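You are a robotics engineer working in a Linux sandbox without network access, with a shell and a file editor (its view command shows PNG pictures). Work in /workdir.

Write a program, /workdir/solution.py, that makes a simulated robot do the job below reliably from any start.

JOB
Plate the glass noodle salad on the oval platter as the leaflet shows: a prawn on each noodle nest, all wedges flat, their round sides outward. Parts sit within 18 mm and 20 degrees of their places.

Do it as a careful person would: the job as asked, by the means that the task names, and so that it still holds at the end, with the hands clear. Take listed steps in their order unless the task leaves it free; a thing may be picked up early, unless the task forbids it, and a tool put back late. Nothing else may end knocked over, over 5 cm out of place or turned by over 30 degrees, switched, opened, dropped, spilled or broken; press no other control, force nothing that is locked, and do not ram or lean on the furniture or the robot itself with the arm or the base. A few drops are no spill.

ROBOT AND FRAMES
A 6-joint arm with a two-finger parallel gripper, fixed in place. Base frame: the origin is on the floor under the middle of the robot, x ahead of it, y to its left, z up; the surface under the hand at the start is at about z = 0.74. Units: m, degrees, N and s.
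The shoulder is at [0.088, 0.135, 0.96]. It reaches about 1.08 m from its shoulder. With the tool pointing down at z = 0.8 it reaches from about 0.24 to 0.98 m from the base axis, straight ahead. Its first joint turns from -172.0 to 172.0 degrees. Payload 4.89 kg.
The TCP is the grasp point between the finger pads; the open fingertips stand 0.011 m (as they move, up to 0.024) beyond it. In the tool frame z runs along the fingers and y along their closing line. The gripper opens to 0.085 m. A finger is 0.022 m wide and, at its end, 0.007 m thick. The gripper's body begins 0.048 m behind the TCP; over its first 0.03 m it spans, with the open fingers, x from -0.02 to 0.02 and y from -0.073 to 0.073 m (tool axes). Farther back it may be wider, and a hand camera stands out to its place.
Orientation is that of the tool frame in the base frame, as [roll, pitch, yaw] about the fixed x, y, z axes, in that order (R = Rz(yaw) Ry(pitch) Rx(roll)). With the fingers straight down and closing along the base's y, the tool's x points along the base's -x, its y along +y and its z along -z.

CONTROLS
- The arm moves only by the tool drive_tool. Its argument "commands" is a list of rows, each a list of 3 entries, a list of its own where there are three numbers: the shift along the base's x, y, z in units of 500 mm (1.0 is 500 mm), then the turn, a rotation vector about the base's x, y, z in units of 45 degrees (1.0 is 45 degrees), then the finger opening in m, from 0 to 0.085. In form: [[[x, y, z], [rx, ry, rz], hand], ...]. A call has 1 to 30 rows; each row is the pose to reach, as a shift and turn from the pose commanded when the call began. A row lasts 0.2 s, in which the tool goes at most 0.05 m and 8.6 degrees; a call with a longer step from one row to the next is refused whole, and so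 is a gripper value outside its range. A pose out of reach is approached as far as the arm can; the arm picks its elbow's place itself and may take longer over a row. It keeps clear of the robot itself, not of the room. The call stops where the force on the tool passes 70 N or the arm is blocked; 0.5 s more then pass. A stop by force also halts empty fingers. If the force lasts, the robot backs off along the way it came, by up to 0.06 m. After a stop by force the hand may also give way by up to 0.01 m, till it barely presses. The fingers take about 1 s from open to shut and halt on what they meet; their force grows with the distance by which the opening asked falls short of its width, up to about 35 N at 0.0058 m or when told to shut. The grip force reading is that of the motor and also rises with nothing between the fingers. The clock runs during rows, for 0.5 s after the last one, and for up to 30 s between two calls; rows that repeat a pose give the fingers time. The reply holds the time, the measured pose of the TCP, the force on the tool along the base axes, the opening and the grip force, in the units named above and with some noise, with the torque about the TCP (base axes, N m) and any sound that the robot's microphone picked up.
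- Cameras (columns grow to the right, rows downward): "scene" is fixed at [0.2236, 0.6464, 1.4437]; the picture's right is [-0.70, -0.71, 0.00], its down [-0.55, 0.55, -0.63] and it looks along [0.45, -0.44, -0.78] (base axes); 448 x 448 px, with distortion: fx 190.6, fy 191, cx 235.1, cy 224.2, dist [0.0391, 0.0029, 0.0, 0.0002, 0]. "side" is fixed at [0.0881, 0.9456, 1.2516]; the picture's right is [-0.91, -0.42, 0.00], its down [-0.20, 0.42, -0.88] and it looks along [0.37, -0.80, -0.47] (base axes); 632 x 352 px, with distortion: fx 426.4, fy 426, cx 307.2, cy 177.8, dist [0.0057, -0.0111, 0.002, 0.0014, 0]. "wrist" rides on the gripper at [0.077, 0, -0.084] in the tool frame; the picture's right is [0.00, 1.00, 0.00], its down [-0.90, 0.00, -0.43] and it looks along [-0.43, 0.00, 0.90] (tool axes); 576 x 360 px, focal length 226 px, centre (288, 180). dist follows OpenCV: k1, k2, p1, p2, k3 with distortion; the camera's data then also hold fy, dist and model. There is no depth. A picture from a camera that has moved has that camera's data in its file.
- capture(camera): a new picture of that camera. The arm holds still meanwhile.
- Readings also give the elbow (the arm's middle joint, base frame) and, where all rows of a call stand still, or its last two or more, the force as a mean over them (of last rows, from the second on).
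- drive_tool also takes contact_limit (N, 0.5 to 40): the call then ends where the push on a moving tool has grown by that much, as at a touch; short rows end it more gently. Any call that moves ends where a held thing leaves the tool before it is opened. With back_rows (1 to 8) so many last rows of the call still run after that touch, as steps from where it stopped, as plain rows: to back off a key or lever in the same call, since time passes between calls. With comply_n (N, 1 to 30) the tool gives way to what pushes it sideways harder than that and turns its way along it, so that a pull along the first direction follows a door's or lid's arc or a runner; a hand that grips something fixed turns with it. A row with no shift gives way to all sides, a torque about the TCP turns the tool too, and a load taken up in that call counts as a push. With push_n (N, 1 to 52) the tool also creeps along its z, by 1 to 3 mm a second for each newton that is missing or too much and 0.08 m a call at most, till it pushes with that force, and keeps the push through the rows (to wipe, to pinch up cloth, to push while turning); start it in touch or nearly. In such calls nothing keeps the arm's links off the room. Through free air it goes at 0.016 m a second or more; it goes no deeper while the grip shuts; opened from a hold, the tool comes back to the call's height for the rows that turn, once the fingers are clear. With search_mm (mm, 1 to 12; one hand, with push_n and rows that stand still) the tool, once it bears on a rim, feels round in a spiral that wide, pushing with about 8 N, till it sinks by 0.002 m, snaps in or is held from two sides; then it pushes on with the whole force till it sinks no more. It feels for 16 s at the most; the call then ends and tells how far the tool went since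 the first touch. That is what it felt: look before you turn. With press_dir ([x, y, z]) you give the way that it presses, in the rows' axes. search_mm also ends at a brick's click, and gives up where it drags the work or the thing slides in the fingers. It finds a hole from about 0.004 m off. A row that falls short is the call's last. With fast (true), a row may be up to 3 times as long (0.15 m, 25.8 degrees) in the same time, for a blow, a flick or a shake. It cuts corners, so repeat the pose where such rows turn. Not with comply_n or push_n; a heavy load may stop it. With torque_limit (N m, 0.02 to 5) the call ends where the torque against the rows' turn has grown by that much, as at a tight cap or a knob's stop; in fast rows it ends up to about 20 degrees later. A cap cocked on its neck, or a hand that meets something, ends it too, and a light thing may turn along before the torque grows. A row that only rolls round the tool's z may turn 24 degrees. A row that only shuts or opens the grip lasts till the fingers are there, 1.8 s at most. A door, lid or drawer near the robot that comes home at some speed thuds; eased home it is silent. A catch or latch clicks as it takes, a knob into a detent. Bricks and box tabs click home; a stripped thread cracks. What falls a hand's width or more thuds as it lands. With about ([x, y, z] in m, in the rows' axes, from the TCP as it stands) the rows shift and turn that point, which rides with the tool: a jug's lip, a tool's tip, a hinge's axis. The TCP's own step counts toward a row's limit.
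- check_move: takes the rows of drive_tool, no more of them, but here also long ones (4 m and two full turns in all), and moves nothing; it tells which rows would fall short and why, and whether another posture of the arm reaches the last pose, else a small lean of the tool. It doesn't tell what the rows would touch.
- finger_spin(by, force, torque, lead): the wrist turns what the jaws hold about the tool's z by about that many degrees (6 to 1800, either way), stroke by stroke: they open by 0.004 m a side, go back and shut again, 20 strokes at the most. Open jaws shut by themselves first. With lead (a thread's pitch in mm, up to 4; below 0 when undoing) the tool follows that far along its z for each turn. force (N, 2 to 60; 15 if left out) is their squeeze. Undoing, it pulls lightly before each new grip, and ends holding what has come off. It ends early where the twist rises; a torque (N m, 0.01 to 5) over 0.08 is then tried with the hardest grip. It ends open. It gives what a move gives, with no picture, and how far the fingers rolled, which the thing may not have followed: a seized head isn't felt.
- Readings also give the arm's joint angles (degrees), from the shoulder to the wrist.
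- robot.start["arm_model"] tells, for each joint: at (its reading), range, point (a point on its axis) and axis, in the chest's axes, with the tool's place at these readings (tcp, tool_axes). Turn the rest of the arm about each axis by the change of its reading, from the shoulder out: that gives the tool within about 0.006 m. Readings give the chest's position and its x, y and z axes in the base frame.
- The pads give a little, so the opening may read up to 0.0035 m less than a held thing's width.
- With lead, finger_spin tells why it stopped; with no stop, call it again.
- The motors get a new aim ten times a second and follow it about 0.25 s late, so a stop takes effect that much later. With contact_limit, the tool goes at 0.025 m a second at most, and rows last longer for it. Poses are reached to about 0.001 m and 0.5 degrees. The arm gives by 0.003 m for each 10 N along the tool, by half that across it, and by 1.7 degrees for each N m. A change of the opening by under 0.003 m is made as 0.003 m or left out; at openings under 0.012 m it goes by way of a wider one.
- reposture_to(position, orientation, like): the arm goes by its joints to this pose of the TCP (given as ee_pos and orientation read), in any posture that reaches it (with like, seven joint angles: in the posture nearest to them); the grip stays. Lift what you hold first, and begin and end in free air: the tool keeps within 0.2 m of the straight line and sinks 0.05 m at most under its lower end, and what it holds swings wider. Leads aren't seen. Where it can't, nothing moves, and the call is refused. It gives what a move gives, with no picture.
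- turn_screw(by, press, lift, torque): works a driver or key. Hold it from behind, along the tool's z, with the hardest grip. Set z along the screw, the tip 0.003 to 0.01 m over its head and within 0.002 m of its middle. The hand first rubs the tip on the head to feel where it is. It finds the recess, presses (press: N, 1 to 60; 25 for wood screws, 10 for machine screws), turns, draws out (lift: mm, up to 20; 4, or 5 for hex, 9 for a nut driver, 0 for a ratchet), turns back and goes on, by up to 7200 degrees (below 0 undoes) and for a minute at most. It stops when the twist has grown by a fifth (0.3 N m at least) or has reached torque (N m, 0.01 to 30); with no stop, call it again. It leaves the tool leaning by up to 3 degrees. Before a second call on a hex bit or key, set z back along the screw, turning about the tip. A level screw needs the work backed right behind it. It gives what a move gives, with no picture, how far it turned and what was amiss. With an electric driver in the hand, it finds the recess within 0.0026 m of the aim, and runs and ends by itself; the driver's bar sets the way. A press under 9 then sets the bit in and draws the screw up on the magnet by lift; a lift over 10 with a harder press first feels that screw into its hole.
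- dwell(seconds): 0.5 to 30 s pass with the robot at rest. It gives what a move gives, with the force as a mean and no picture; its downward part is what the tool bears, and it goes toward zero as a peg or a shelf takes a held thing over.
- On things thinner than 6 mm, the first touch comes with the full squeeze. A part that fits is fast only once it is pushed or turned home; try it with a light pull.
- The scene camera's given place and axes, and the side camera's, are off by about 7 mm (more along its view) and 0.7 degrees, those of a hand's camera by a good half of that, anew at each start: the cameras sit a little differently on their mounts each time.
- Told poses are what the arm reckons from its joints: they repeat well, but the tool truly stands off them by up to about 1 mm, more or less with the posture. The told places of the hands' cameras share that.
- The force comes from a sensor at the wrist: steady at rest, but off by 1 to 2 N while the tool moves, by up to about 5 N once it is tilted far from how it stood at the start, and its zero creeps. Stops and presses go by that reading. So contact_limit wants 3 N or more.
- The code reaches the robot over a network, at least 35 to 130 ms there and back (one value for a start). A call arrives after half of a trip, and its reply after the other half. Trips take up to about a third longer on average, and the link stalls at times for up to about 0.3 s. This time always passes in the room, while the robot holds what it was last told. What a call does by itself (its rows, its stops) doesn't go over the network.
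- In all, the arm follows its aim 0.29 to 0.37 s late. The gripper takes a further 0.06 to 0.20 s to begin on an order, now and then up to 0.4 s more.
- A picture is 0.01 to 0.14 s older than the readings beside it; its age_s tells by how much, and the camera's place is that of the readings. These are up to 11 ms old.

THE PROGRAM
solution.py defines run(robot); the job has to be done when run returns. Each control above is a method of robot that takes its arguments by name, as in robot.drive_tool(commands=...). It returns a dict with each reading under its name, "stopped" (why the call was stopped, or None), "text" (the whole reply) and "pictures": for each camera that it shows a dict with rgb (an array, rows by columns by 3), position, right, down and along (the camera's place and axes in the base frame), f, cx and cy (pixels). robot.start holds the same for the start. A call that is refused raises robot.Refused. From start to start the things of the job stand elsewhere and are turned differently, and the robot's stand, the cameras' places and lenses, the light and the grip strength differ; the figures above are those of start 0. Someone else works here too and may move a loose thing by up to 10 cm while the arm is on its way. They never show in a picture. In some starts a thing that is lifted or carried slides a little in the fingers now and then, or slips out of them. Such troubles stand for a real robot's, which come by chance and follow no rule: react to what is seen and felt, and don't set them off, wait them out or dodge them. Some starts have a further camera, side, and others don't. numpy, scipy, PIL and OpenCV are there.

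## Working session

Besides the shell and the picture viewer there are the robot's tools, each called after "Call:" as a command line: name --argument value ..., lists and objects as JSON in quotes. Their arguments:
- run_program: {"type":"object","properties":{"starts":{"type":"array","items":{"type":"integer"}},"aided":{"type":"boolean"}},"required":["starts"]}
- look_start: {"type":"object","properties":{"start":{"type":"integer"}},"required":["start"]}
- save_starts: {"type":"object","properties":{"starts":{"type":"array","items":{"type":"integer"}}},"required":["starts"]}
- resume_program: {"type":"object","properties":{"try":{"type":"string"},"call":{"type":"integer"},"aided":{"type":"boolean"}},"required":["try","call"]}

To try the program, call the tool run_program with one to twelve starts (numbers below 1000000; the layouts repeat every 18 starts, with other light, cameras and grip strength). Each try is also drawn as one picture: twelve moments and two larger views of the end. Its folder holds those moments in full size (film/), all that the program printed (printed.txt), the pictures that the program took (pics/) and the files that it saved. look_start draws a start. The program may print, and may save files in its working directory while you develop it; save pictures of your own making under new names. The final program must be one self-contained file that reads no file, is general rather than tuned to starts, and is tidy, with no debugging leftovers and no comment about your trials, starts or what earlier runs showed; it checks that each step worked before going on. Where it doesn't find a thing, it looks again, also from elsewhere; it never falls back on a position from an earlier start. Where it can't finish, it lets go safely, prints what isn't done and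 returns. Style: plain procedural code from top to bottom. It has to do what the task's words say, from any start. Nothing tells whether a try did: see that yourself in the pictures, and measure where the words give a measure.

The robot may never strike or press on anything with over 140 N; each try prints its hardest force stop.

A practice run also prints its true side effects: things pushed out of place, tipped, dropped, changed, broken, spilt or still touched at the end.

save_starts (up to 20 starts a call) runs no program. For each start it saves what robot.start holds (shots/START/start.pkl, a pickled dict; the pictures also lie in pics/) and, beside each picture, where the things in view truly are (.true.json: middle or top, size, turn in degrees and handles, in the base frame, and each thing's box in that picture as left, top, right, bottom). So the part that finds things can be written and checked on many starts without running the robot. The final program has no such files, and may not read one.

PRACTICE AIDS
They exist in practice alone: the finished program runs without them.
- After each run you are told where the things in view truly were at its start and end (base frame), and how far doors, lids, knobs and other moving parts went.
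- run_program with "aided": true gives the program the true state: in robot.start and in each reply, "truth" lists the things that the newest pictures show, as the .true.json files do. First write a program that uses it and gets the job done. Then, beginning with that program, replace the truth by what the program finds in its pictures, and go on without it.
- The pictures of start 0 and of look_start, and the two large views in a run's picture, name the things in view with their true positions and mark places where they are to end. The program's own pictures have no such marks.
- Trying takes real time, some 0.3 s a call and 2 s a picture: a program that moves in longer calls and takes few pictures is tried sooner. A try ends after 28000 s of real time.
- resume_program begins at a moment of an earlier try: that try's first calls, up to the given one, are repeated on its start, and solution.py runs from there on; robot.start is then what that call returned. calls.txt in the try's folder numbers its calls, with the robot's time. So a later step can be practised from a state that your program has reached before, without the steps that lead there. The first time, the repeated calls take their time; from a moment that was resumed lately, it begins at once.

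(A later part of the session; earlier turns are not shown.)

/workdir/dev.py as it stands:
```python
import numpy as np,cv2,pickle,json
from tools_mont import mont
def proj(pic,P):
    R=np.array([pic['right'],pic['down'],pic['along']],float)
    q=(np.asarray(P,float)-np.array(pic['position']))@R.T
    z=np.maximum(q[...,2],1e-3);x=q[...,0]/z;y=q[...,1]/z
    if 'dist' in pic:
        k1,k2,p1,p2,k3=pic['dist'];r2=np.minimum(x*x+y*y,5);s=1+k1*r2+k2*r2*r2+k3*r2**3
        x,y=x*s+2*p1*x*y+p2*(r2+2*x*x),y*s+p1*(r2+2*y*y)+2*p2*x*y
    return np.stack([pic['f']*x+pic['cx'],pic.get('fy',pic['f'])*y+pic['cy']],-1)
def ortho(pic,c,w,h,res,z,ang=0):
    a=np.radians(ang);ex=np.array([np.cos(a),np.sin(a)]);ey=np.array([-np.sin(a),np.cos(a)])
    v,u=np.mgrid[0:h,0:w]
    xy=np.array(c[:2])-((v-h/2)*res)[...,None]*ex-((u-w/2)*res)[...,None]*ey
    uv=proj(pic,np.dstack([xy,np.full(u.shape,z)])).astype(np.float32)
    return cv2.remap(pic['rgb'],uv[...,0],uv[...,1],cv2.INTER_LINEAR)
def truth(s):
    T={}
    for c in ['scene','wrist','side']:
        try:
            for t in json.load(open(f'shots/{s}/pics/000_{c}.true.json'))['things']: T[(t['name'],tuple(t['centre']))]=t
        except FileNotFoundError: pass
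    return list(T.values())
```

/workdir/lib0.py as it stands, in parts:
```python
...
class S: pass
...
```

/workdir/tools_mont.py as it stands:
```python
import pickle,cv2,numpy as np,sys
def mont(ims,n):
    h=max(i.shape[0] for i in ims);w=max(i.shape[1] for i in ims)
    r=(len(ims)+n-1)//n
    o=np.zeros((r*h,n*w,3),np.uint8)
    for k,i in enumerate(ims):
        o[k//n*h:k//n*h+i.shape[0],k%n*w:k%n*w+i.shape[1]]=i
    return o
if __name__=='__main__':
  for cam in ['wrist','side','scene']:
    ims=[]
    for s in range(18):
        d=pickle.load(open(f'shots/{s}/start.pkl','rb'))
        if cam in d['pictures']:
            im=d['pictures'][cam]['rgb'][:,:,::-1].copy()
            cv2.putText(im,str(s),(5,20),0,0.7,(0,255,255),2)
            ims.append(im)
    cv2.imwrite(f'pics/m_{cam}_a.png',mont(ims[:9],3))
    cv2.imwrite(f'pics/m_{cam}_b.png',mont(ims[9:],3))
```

View /workdir/pics/b.png

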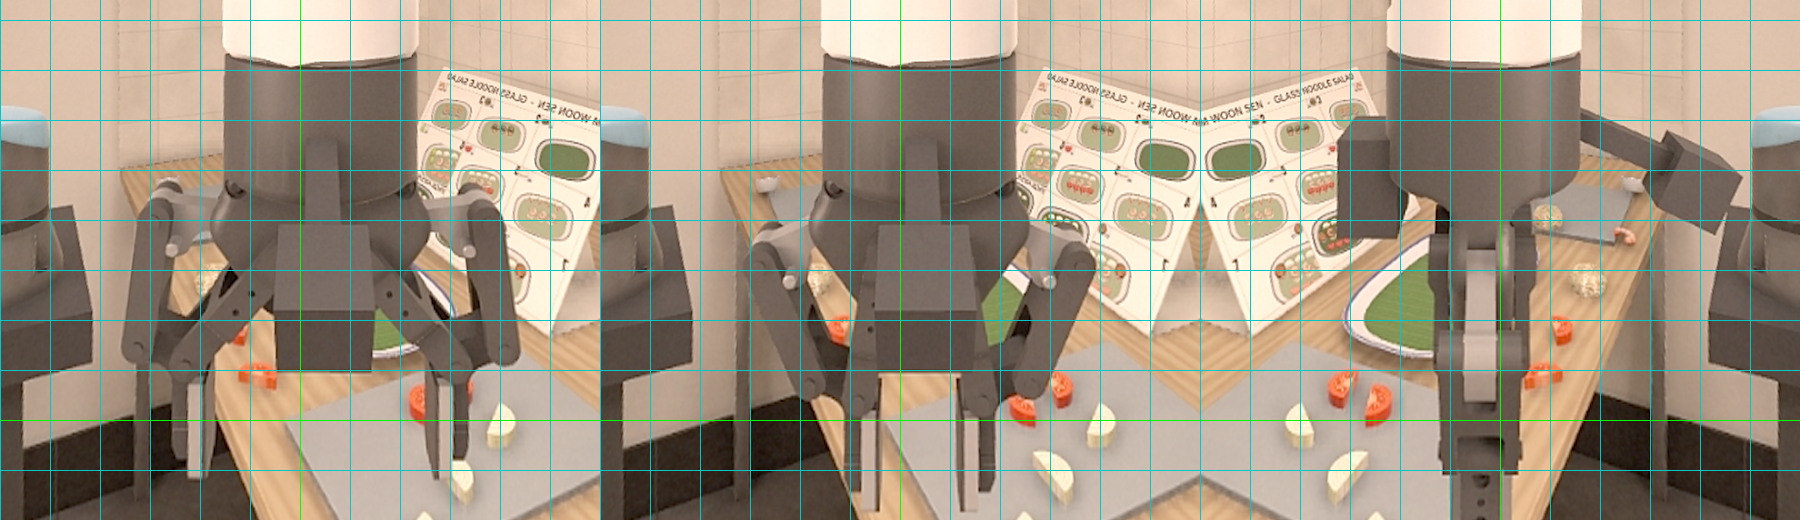

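```bash
cd /workdir
cat > t2.py <<'E'
from dev import *
from scipy.spatial.transform import Rotation as Rot
from scipy.optimize import least_squares
def sup(a,b,n,t): 
    r=(np.abs(np.cos(t)/a)**n+np.abs(np.sin(t)/b)**n)**(-1/n); return np.c_[r*np.cos(t),r*np.sin(t)]
def corr(pic,c):
    R=np.array([pic['right'],pic['down'],pic['along']]); q=dict(pic)
    q['position']=np.array(pic['position'])+c[:3]@R; R=Rot.from_rotvec(c[3:6]).as_matrix()@R
    q['right'],q['down'],q['along']=R; q['cx']-=.5;q['cy']-=.5; return q
t=np.linspace(0,2*np.pi,120,endpoint=False)
def outline(x,sh,dt=0):
    P=sup(*sh,t+dt)@Rot.from_euler('z',x[2]).as_matrix()[:2,:2].T+x[:2]; return np.c_[P,np.full(len(t),.746)]
CAL={}
for s in range(18):
    D=pickle.load(open(f'data/d{s}.pkl','rb')); T=D['truth'][0]
    pics=[r['pictures']['wrist'] for r in D['survey']]+[r['pictures']['wrist'] for _,p in D['close'] for r in p]
    x0=np.r_[T['centre'][:2],np.radians(T['yaw']),np.zeros(6),.142,.088,2.8]; x=x0.copy()
    for reach in [8,4,3]:
        obs=[]
        for p in pics:
            q=corr(p,x[3:9]); P=outline(x,x[9:]); uv=proj(q,P); d=proj(q,outline(x,x[9:],1e-3))-uv; d/=np.linalg.norm(d,axis=1)[:,None]+1e-12
            n=np.c_[-d[:,1],d[:,0]]; im=p['rgb'].astype(np.float32)
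            k=np.arange(-reach-2,reach+2.1,.5); S=(uv[:,None]+k[None,:,None]*n[:,None]).astype(np.float32)
            c=cv2.remap(im,S[...,0],S[...,1],cv2.INTER_LINEAR)
            g=c[...,2]; e=g[:,4:]-g[:,:-4]; j=e.argmax(1); i=np.arange(len(t)); j=np.clip(j,2,e.shape[1]-3)
            w=np.maximum(e[i[:,None],j[:,None]+np.arange(-2,3)]-e[i,j][:,None]*.5,0); off=k[j+2]+(w*np.arange(-2,3)).sum(1)/(w.sum(1)+1e-6)*.5
            ok=(e[i,j]>30)&(c[:,0,1]>1.2*c[:,0,0])&(c[:,0,1]>1.3*c[:,0,2])&(c.min((1,2))>3)&(c[:,-1,2]>90)&((P-q['position'])@q['along']>.05)
            if ok.sum()>5: obs.append((p,ok,n[ok],(uv+off[:,None]*n)[ok]))
        def res(x): return np.r_[np.concatenate([((proj(corr(p,x[3:9]),outline(x,x[9:])[ok])-m)*n).sum(1) for p,ok,n,m in obs]),x[3:6]/.004,x[6:9]/.007]
        r=least_squares(res,x,loss='cauchy',f_scale=.5,x_scale='jac'); x=r.x
    print(s,len(obs),((x-x0)[:2]*1e3).round(1),np.degrees(x[2]-x0[2]).round(1),(x[3:6]*1e3).round(1),np.degrees(x[6:9]).round(2),x[9:].round(4),np.median(abs(r.fun)).round(2))
    CAL[s]=x
pickle.dump(CAL,open('data/cal.pkl','wb'))
E
python3 t2.py
```

```text
0 13 [ 1.3 -0.8] -0.2 [-2.4  1.5 -2.7] [-0.22 -0.25 -0.08] [0.1421 0.0883 2.9726] 0.17
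1 16 [-0.3  1.1] -0.4 [0.8 3.7 7.1] [ 0.59 -0.08 -0.02] [0.1417 0.0883 2.9737] 0.09
2 7 [1. 0.] -0.0 [ 2.9  1.5 -7.3] [-0.12  0.01  0.19] [0.1421 0.0887 2.9693] 0.1
3 7 [-1.   0.6] -0.1 [ 1.4 -0.3 -4.6] [-0.11  0.71 -0.21] [0.1418 0.0884 2.9721] 0.11
4 12 [0.9 0.2] -0.0 [ 0.2  1.5 -2.5] [ 0.   -0.07  0.06] [0.1418 0.0884 2.9641] 0.12
5 17 [0.7 0.2] -0.0 [-3.3  2.3  5.6] [-0.32  0.2  -0.1 ] [0.1418 0.0883 2.9811] 0.15
6 11 [-0.8 -0.2] -0.3 [-1.6 -3.8  7.5] [ 0.05 -0.15 -0.1 ] [0.1421 0.0882 2.965 ] 0.14
7 24 [ 1.6 -0.1] 0.3 [-0.6 -4.  -8.1] [-0.01 -0.01 -0.13] [0.1424 0.0888 2.961 ] 0.19
8 9 [-0.3 -0.1] 0.0 [ 4.9 -3.4 -2. ] [-0.18  0.42 -0.02] [0.1422 0.0887 2.968 ] 0.09
9 8 [ 4.5 -0.6] 0.4 [-4.5 -3.  -4. ] [ 0.02 -0.3  -0.45] [0.1414 0.088  2.9748] 0.11
10 10 [-0.3 -0.6] 0.4 [-0.4  3.4 -2.4] [-0.5   0.45 -0.14] [0.1418 0.0884 2.9772] 0.11
11 13 [0.5 1.2] -0.2 [-1.4  3.4  1.3] [0.11 0.1  0.33] [0.1418 0.0885 2.964 ] 0.17
12 10 [-0.5  1.4] -0.1 [-2.2 -3.6 -2.5] [ 0.48  0.19 -0.39] [0.1424 0.0883 2.9534] 0.19
13 9 [-1.1  0.3] 0.1 [ 4.8 -0.2  5.5] [-0.7   0.21  0.29] [0.142  0.0884 2.9757] 0.14
14 8 [0.9 1.2] -0.1 [ 1.8 -3.8 -0.1] [ 0.07  0.16 -0.38] [0.1422 0.0886 2.9653] 0.11
15 14 [0.4 0.5] -0.4 [ 3.2 -0.3 -0.8] [-0.23  0.01 -0.31] [0.1422 0.0888 2.9674] 0.09
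16 9 [-0.1 -0.3] 0.5 [-0.7  2.2 -2.4] [ 0.35 -0.26  0.31] [0.1417 0.0883 2.9752] 0.12
17 9 [0.5 0.4] 0.5 [-2.  -1.1 -3.2] [ 0.01 -0.15 -0.05] [0.1414 0.0881 2.9781] 0.11/workdir/t2.py:5: RuntimeWarning: overflow encountered in power
  r=(np.abs(np.cos(t)/a)**n+np.abs(np.sin(t)/b)**n)**(-1/n); return np.c_[r*np.cos(t),r*np.sin(t)]
/workdir/t2.py:5: RuntimeWarning: divide by zero encountered in power
  r=(np.abs(np.cos(t)/a)**n+np.abs(np.sin(t)/b)**n)**(-1/n); return np.c_[r*np.cos(t),r*np.sin(t)]
/workdir/t2.py:5: RuntimeWarning: invalid value encountered in multiply
  r=(np.abs(np.cos(t)/a)**n+np.abs(np.sin(t)/b)**n)**(-1/n); return np.c_[r*np.cos(t),r*np.sin(t)]
/workdir/t2.py:12: RuntimeWarning: invalid value encountered in matmul
  P=sup(*sh,t+dt)@Rot.from_euler('z',x[2]).as_matrix()[:2,:2].T+x[:2]; return np.c_[P,np.full(len(t),.746)]
```

```bash
cd /workdir
cat >> dev.py <<'E'
from scipy.spatial.transform import Rotation as Rot
def corr(pic,c):
    R=np.array([pic['right'],pic['down'],pic['along']]); q=dict(pic)
    q['position']=np.array(pic['position'])+c[:3]@R; R=Rot.from_rotvec(c[3:6]).as_matrix()@R
    q['right'],q['down'],q['along']=R; q['cx']-=.5;q['cy']-=.5; return q
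E
cat > t3.py <<'E'
from dev import *
CAL=pickle.load(open('data/cal.pkl','rb'))
G={}
for s in range(18):
    D=pickle.load(open(f'data/d{s}.pkl','rb'))
    for t,ps in D['close']:
        for k,r in enumerate(ps[:1]):
            q=corr(r['pictures']['wrist'],CAL[s][3:9])
            im=ortho(q,t['centre'],128,128,0.0006,t['centre'][2]+.003,t['yaw']-90)[:,:,::-1].copy()
            cv2.putText(im,f"{s} {t['tilt'] or ''}",(2,12),0,0.4,(0,255,255),1)
            G.setdefault(t['name'],[]).append(im)
ims=[]
for k,v in G.items(): print(k,len(v)); ims+=(v[::max(1,len(v)//26)]+[v[0]*0]*28)[:28 if k!='lime wedge' else 14]
cv2.imwrite('pics/b.png',mont(ims,14))
E
python3 t3.py
```

```text
prawn 25
glass noodle nest 26
tomato wedge 43
onion wedge 34
lime wedge 8
```

View /workdir/pics/b.png

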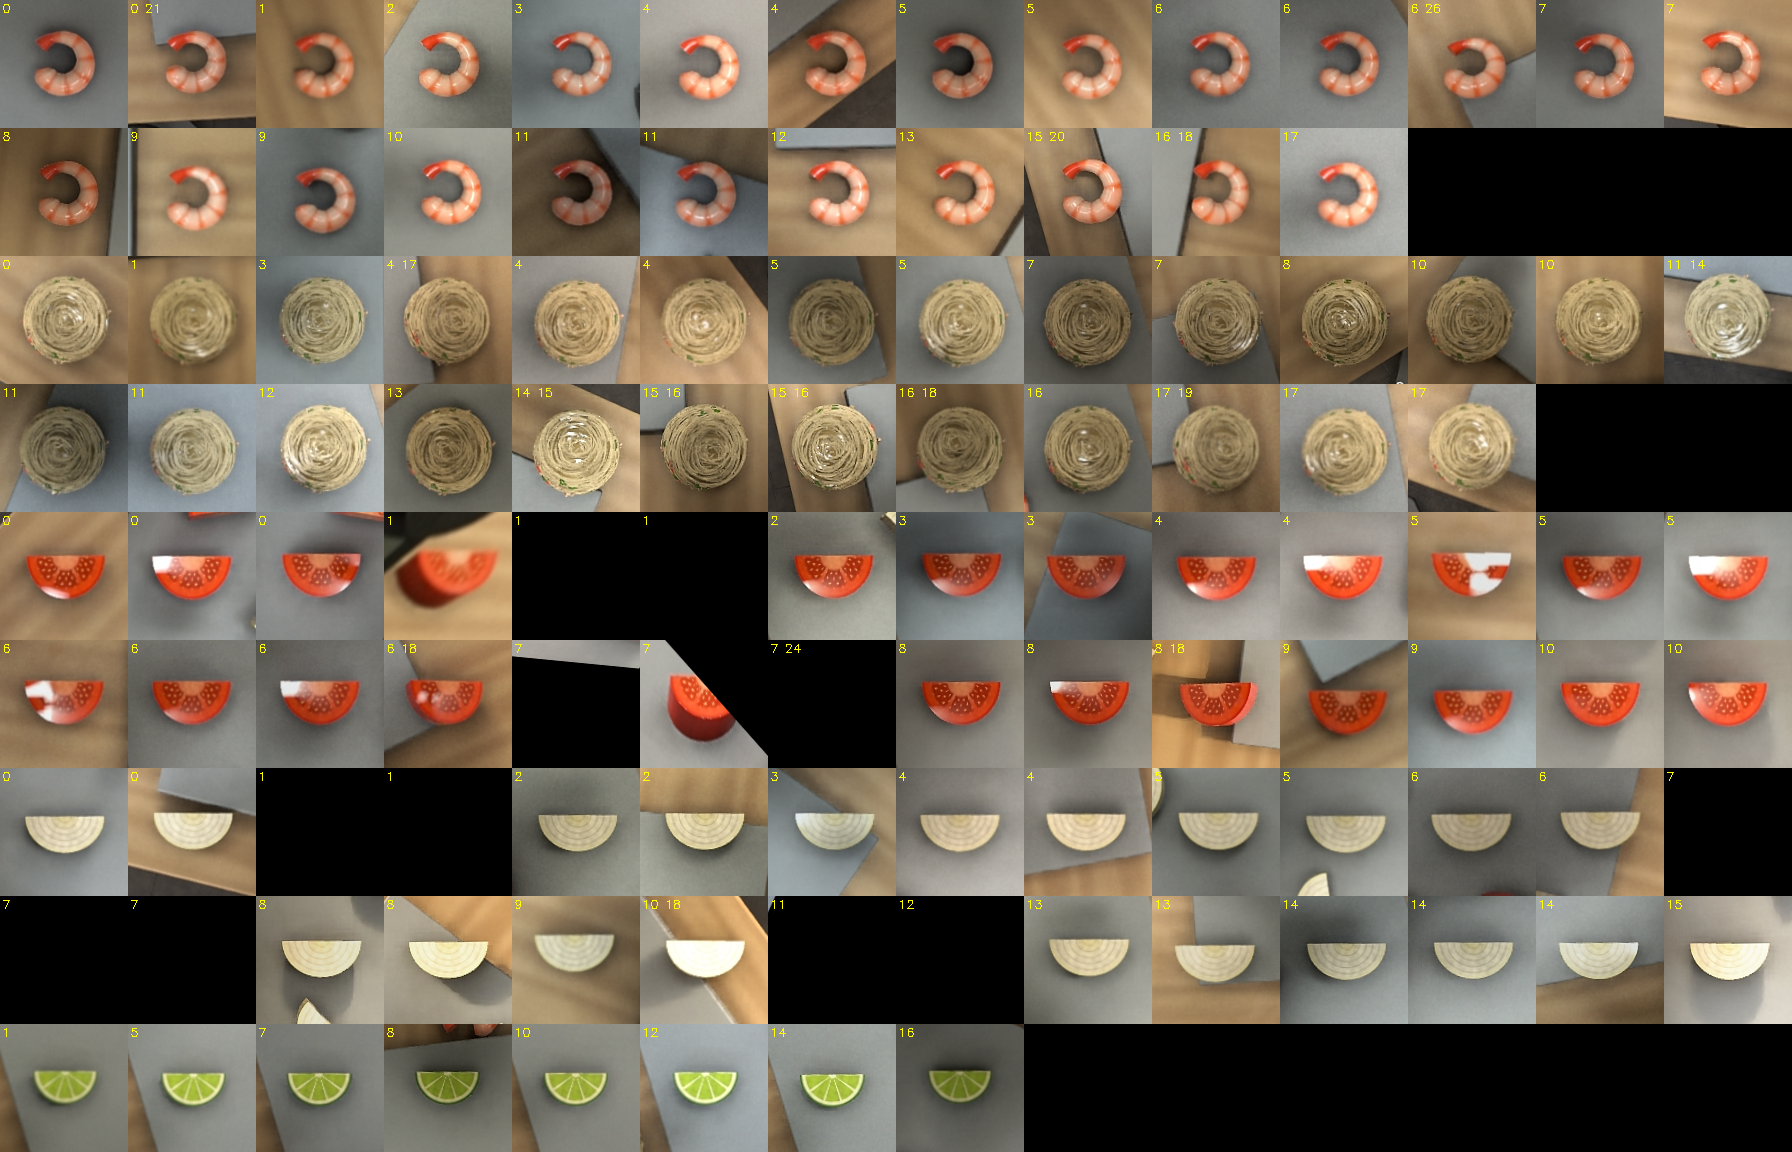

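```bash
cd /workdir; for s in 1 7; do grep -v -E "^(chest|elbow|moment|force|finger|grip|time)" runs/006_start$s/printed.txt | cut -c1-260 | head -14; done
cat > t4.py <<'E'
from dev import *
CAL=pickle.load(open('data/cal.pkl','rb'))
def pix(q,P):
    uv=proj(q,P); ok=(uv[:,0]>1)&(uv[:,0]<574)&(uv[:,1]>1)&(uv[:,1]<205)&((P-q['position'])@q['along']>.05)
    uv=uv[ok].round().astype(int); return cv2.GaussianBlur(q['rgb'],(0,0),0.8)[uv[:,1],uv[:,0]].astype(float)
def place(t,L,z):
    return np.c_[L@Rot.from_euler('z',t['yaw'],degrees=True).as_matrix()[:2,:2].T+t['centre'][:2],np.full(len(L),z)]
rng=np.random.default_rng(0)
S={}
for s in range(18):
    D=pickle.load(open(f'data/d{s}.pkl','rb')); T=D['truth']
    Q=[corr(r['pictures']['wrist'],CAL[s][3:9]) for r in D['survey']+[r for _,p in D['close'] for r in p]]
    t=np.linspace(0,6.28,100); r=(np.abs(np.cos(t)/.155)**3+np.abs(np.sin(t)/.096)**3)**(-1/3); ring=np.c_[r*np.cos(t),r*np.sin(t)]
    W=[pix(q,place(T[0],ring,.751)) for q in Q[:6]]
    w=np.concatenate(W); w=w[(w.max(1)<250)&(w.min(1)>60)]; wb=np.median(w/w[:,1:2],0)
    wood=[]
    for q in Q:
        S.setdefault('white',[]).append(pix(q,place(T[0],ring,.751))/wb)
        S.setdefault('leaf',[]).append(pix(q,place(T[0],ring*.6,.746))/wb)
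        for o in T[1:]:
            if o['tilt'] or (s==6 and 'nest' in o['name']): continue
            n=o['name'].split()[-2 if 'wedge' in o['name'] else -1]
            a=rng.uniform(0,6.28,30); u=np.c_[np.cos(a),np.sin(a)]
            if n=='prawn': a=rng.uniform(1,5.3,30); L=np.c_[np.cos(a),np.sin(a)]*rng.uniform(.011,.015,(30,1)); z=o['foot_top_z'][1]-.003
            elif n=='nest': L=u*rng.uniform(0,.02,(30,1)); z=o['foot_top_z'][1]-.003
            else: L=u*rng.uniform(0,1,(30,1))*[.011,.006]; z=o['foot_top_z'][1]
            S.setdefault(n,[]).append(pix(q,place(o,L,z))/wb)
            b=pix(q,place(o,u*.04,o['foot_top_z'][0]))/wb
            S.setdefault('board' if o['foot_top_z'][0]>.745 else 'wood',[]).append(b)
            if o['foot_top_z'][0]<.745: wood.append(b)
    wood=np.concatenate(wood)+1
    print(s,wb.round(2),np.median(w,0),np.median(np.log(wood/wood[:,1:2]),0).round(2))
img=np.full((900,1300,3),255,np.uint8)
col=dict(white=(200,200,200),leaf=(0,100,0),board=(255,100,0),wood=(0,100,160),tomato=(0,0,255),prawn=(255,0,255),nest=(0,200,200),onion=(0,0,0),lime=(0,255,0))
for n in col:
    c=np.concatenate(S[n])+4; u=np.log(c[:,0]/c[:,1]); v=np.log(c[:,2]/c[:,1])
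    print(n,len(c),np.percentile(u,[5,25,50,75,95]).round(2),np.percentile(v,[5,25,50,75,95]).round(2),np.percentile(c[:,1],[5,50,95]).round())
    for i in rng.choice(len(c),2500): cv2.circle(img,(int(400+u[i]*550),int(120-v[i]*550)),1,col[n],-1)
for k in np.arange(-1.4,1.6,.2): cv2.line(img,(int(400+k*550),0),(int(400+k*550),900),(220,220,220)); cv2.line(img,(0,int(120-k*550)),(1300,int(120-k*550)),(220,220,220))
cv2.imwrite('pics/b.png',img)
E
python3 t4.py
```

```text
0 [1.01 1.   0.99] [212. 209. 207.] [ 0.18  0.   -0.29]
1 [1.02 1.   0.93] [218. 213. 198.] [ 0.19  0.   -0.31]
2 [1.01 1.   0.94] [222. 220. 208.] [ 0.19  0.   -0.31]
3 [0.97 1.   1.  ] [206. 213. 214.] [ 0.18  0.   -0.29]
4 [1.05 1.   0.95] [230. 218. 207.] [ 0.17  0.   -0.27]
5 [1.01 1.   0.96] [218.  214.5 206. ] [ 0.18  0.   -0.28]
6 [1.02 1.   0.97] [185. 182. 177.] [ 0.19  0.   -0.29]
7 [1.03 1.   0.96] [212. 205. 195.] [ 0.18  0.   -0.3 ]
8 [1.03 1.   0.93] [209. 203. 189.] [ 0.2   0.   -0.32]
9 [0.98 1.   0.99] [221. 225. 226.] [ 0.17  0.   -0.28]
10 [1.04 1.   0.94] [221. 214. 200.] [ 0.2   0.   -0.32]
11 [0.97 1.   1.03] [220. 228. 235.] [ 0.17  0.   -0.27]
12 [1. 1. 1.] [229. 229. 229.] [ 0.18  0.   -0.29]
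13 [1.03 1.   0.95] [228. 221. 211.] [ 0.17  0.   -0.28]
14 [1.   1.   0.99] [222. 223. 221.] [ 0.18  0.   -0.29]
15 [1.01 1.   0.97] [225. 223. 218.] [ 0.19  0.   -0.3 ]
16 [1.   1.   0.97] [224. 226. 219.] [ 0.21  0.   -0.33]
17 [1.02 1.   0.97] [229. 225. 219.] [ 0.21  0.   -0.32]
white 9033 [-0.02 -0.    0.    0.    0.02] [-0.03 -0.01  0.    0.01  0.02] [153. 220. 258.]
leaf 12102 [-0.43 -0.39 -0.36 -0.26 -0.05] [-0.9  -0.81 -0.72 -0.48 -0.09] [ 89. 120. 218.]
board 29116 [-0.04 -0.03 -0.02 -0.    0.18] [-0.28 -0.02 -0.01  0.    0.01] [ 97. 152. 200.]
wood 9106 [-0.02  0.16  0.18  0.2   0.23] [-0.36 -0.32 -0.29 -0.26 -0.01] [ 82. 143. 190.]
tomato 10856 [0.35 0.65 0.8  0.92 1.08] [-0.81 -0.61 -0.49 -0.37 -0.14] [ 54.  93. 172.]
prawn 6663 [0.12 0.22 0.27 0.34 0.57] [-0.29 -0.21 -0.17 -0.14 -0.1 ] [ 80. 159. 217.]
nest 5710 [0.07 0.1  0.11 0.12 0.15] [-0.36 -0.31 -0.28 -0.26 -0.18] [ 98. 155. 209.]
onion 10441 [-0.03 -0.01  0.    0.03  0.06] [-0.16 -0.13 -0.08 -0.02  0.03] [175. 239. 259.]
lime 2415 [-0.13 -0.12 -0.1  -0.09 -0.06] [-1.09 -0.94 -0.8  -0.68 -0.49] [127. 190. 235.]
```

View /workdir/pics/b.png

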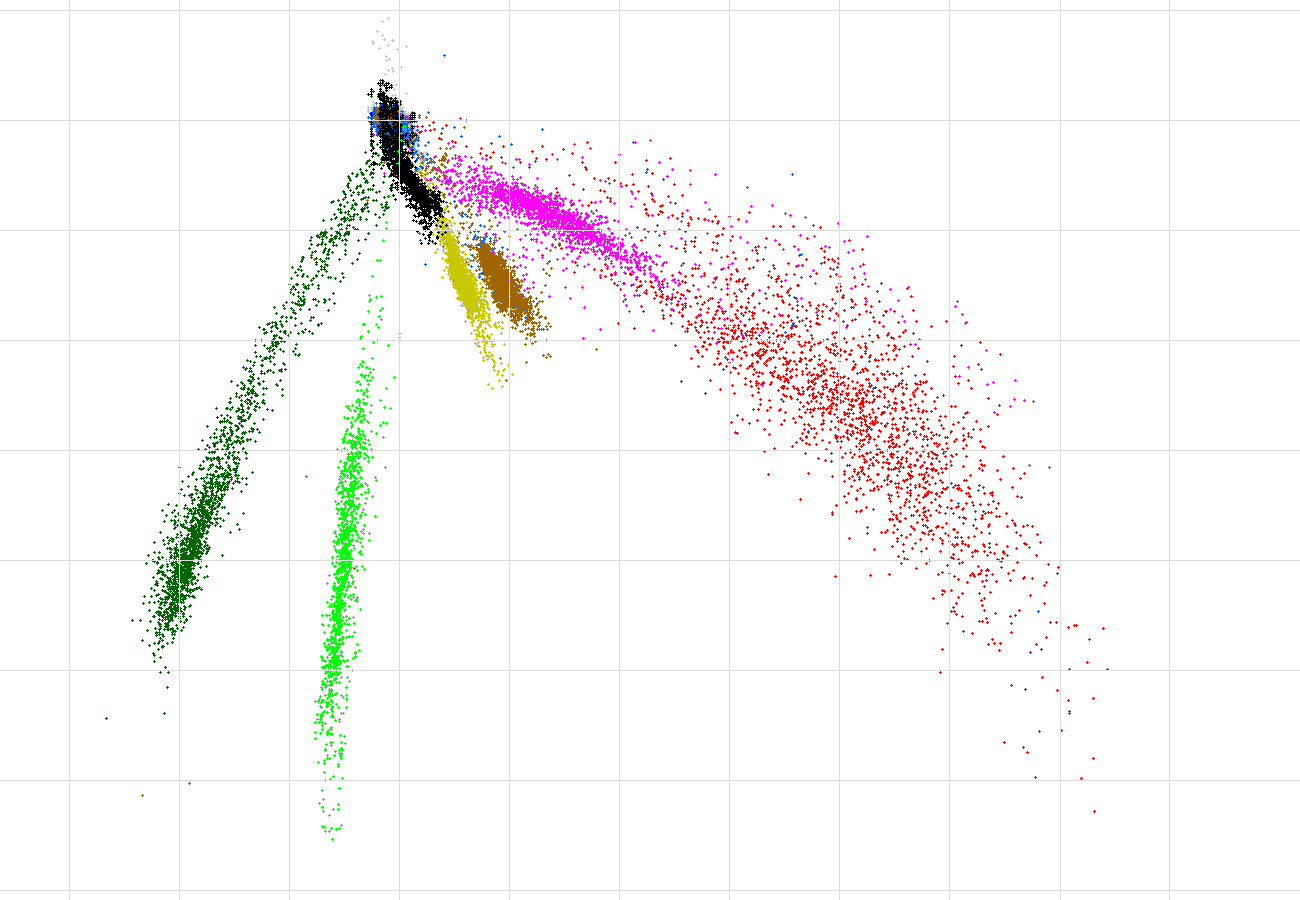

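```bash
cd /workdir
python3 -c "
from dev import *
for s in [1,7]:
    D=pickle.load(open(f'data/d{s}.pkl','rb'))
    for t,ps in D['close']:
        p=ps[1]['pictures']['wrist']; f=np.array(p['down'][:2]); f/=np.linalg.norm(f)
        a0=np.degrees(np.arctan2(t['centre'][1],t['centre'][0]))
        print(s,t['centre'],round((t['yaw']-a0+90)%180-90+a0),(p['position'][:2]+.077*f).round(3),p['position'][2],np.degrees(np.arctan2(f[1],f[0])).round())
"; cat runs/006_start1/printed.txt | head
```

```text
1 [0.734, 0.191, 0.747] 23 [0.735 0.192] 0.904 23.0
1 [0.594, 0.079, 0.753] 41 [0.594 0.08 ] 0.9036 41.0
1 [0.601, 0.198, 0.756] -62 [0.602 0.198] 0.9043 -62.0
1 [0.148, 0.43, 0.746] 135 [0.394 0.293] 0.9185 -144.0
1 [0.146, 0.678, 0.756] 152 [0.416 0.431] 0.9301 -133.0
1 [0.078, 0.731, 0.756] 35 [0.366 0.4  ] 0.9593 -138.0
1 [-0.007, 0.652, 0.756] 148 [0.282 0.323] 0.9594 -25.0
1 [-0.086, 0.754, 0.746] 120 [0.202 0.424] 0.9593 -53.0
7 [0.565, -0.285, 0.756] -107 [ 0.566 -0.284] 0.904 -107.0
7 [0.493, -0.215, 0.757] -67 [ 0.494 -0.214] 0.904 -67.0
7 [0.54, -0.13, 0.763] 73 [ 0.541 -0.129] 0.9041 73.0
7 [0.664, -0.102, 0.763] -16 [ 0.665 -0.101] 0.9047 -16.0
7 [0.375, -0.031, 0.747] -82 [ 0.376 -0.03 ] 0.9036 -82.0
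7 [0.582, 0.377, 0.756] 109 [0.49  0.144] 0.9188 -166.0
7 [0.513, 0.394, 0.756] 26 [0.433 0.121] 0.9469 -173.0
7 [0.373, 0.442, 0.751] 103 [0.294 0.169] 0.9463 -97.0
7 [0.503, 0.465, 0.756] 92 [0.424 0.192] 0.9461 -108.0
7 [0.579, 0.467, 0.756] 75 [0.5   0.194] 0.9468 -125.0
7 [0.432, 0.491, 0.756] 96 [0.354 0.219] 0.9468 -103.0
```

```bash
cd /workdir
cat > t5.py <<'E'
from dev import *
CAL=pickle.load(open('data/cal.pkl','rb'))
G={};B=[]
for s in range(18):
    D=pickle.load(open(f'data/d{s}.pkl','rb'))
    for t,ps in D['close']:
        if t['tilt']: continue
        q=corr(ps[0]['pictures']['wrist'],CAL[s][3:9])
        if np.linalg.norm(q['position'][:2]-t['centre'][:2])>.03: continue
        z=t['foot_top_z'][1] if 'wedge' in t['name'] else t['centre'][2]
        im=ortho(q,t['centre'],300,300,0.0002,z,t['yaw']+90)[:,:,::-1].astype(np.float32)
        G.setdefault(t['name'],[]).append(im)
    for r in D['survey']+[r for _,p in D['close'] for r in p]:
        im=r['pictures']['wrist']['rgb'].astype(np.float32)+4; b=cv2.GaussianBlur(im,(0,0),2)
        u=np.log(b[...,0]/b[...,1]);v=np.log(b[...,1]/b[...,2]);h=np.degrees(np.arctan2(v,u))
        m=((h>44)&(h<60)&(np.hypot(u,v)>.7)&(b[...,0]>60)).astype(np.uint8); m=cv2.morphologyEx(m,cv2.MORPH_OPEN,np.ones((7,7),np.uint8))
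        n,_,st,c=cv2.connectedComponentsWithStats(m)
        for i in range(1,n):
            if st[i,4]>150 and 40<c[i,0]<536 and 30<c[i,1]<230:
                w=int(max(st[i,2:4])*2.0); B.append((st[i,4],s,cv2.resize(cv2.getRectSubPix(r['pictures']['wrist']['rgb'],(w,w),tuple(c[i]))[:,:,::-1],(300,300),interpolation=cv2.INTER_CUBIC)))
ims=[]
for k,v in G.items():
    a=np.median(v,0).astype(np.uint8).copy()
    for j in range(0,300,25): cv2.line(a,(j,0),(j,300),(255,255,0) if j!=150 else (0,0,0)); cv2.line(a,(0,j),(300,j),(255,255,0) if j!=150 else (0,0,0))
    ims.append(a)
B.sort(key=lambda b:-b[0]); print([(b[0],b[1]) for b in B[:13]])
cv2.imwrite('pics/b.png',mont(ims+[b[2] for b in B[:13]],6))
sr=cv2.imread('pics/sr.png').astype(np.float32); m=cv2.GaussianBlur(((sr[...,2]>190)&(sr[...,2]>1.45*sr[...,1])).astype(np.float32),(0,0),2)
ref=cv2.getRectSubPix(m,(170,170),(720,488))
for cx in (899,1078):
    best=max((cv2.matchTemplate(cv2.getRectSubPix(m,(180,180),(cx,488)),cv2.warpAffine(ref,cv2.getRotationMatrix2D((84.5,84.5),a,1),(170,170)),cv2.TM_CCOEFF_NORMED).max(),a) for a in range(0,100))
    print(best)
E
python3 t5.py
```

```text
[(np.int32(1092), 6), (np.int32(1006), 15), (np.int32(922), 6), (np.int32(887), 7), (np.int32(861), 7), (np.int32(780), 17), (np.int32(612), 13), (np.int32(594), 17), (np.int32(581), 13), (np.int32(557), 7), (np.int32(488), 15), (np.int32(461), 7), (np.int32(440), 13)]
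(np.float32(0.99390644), 40)
(np.float32(0.9822696), 81)
```

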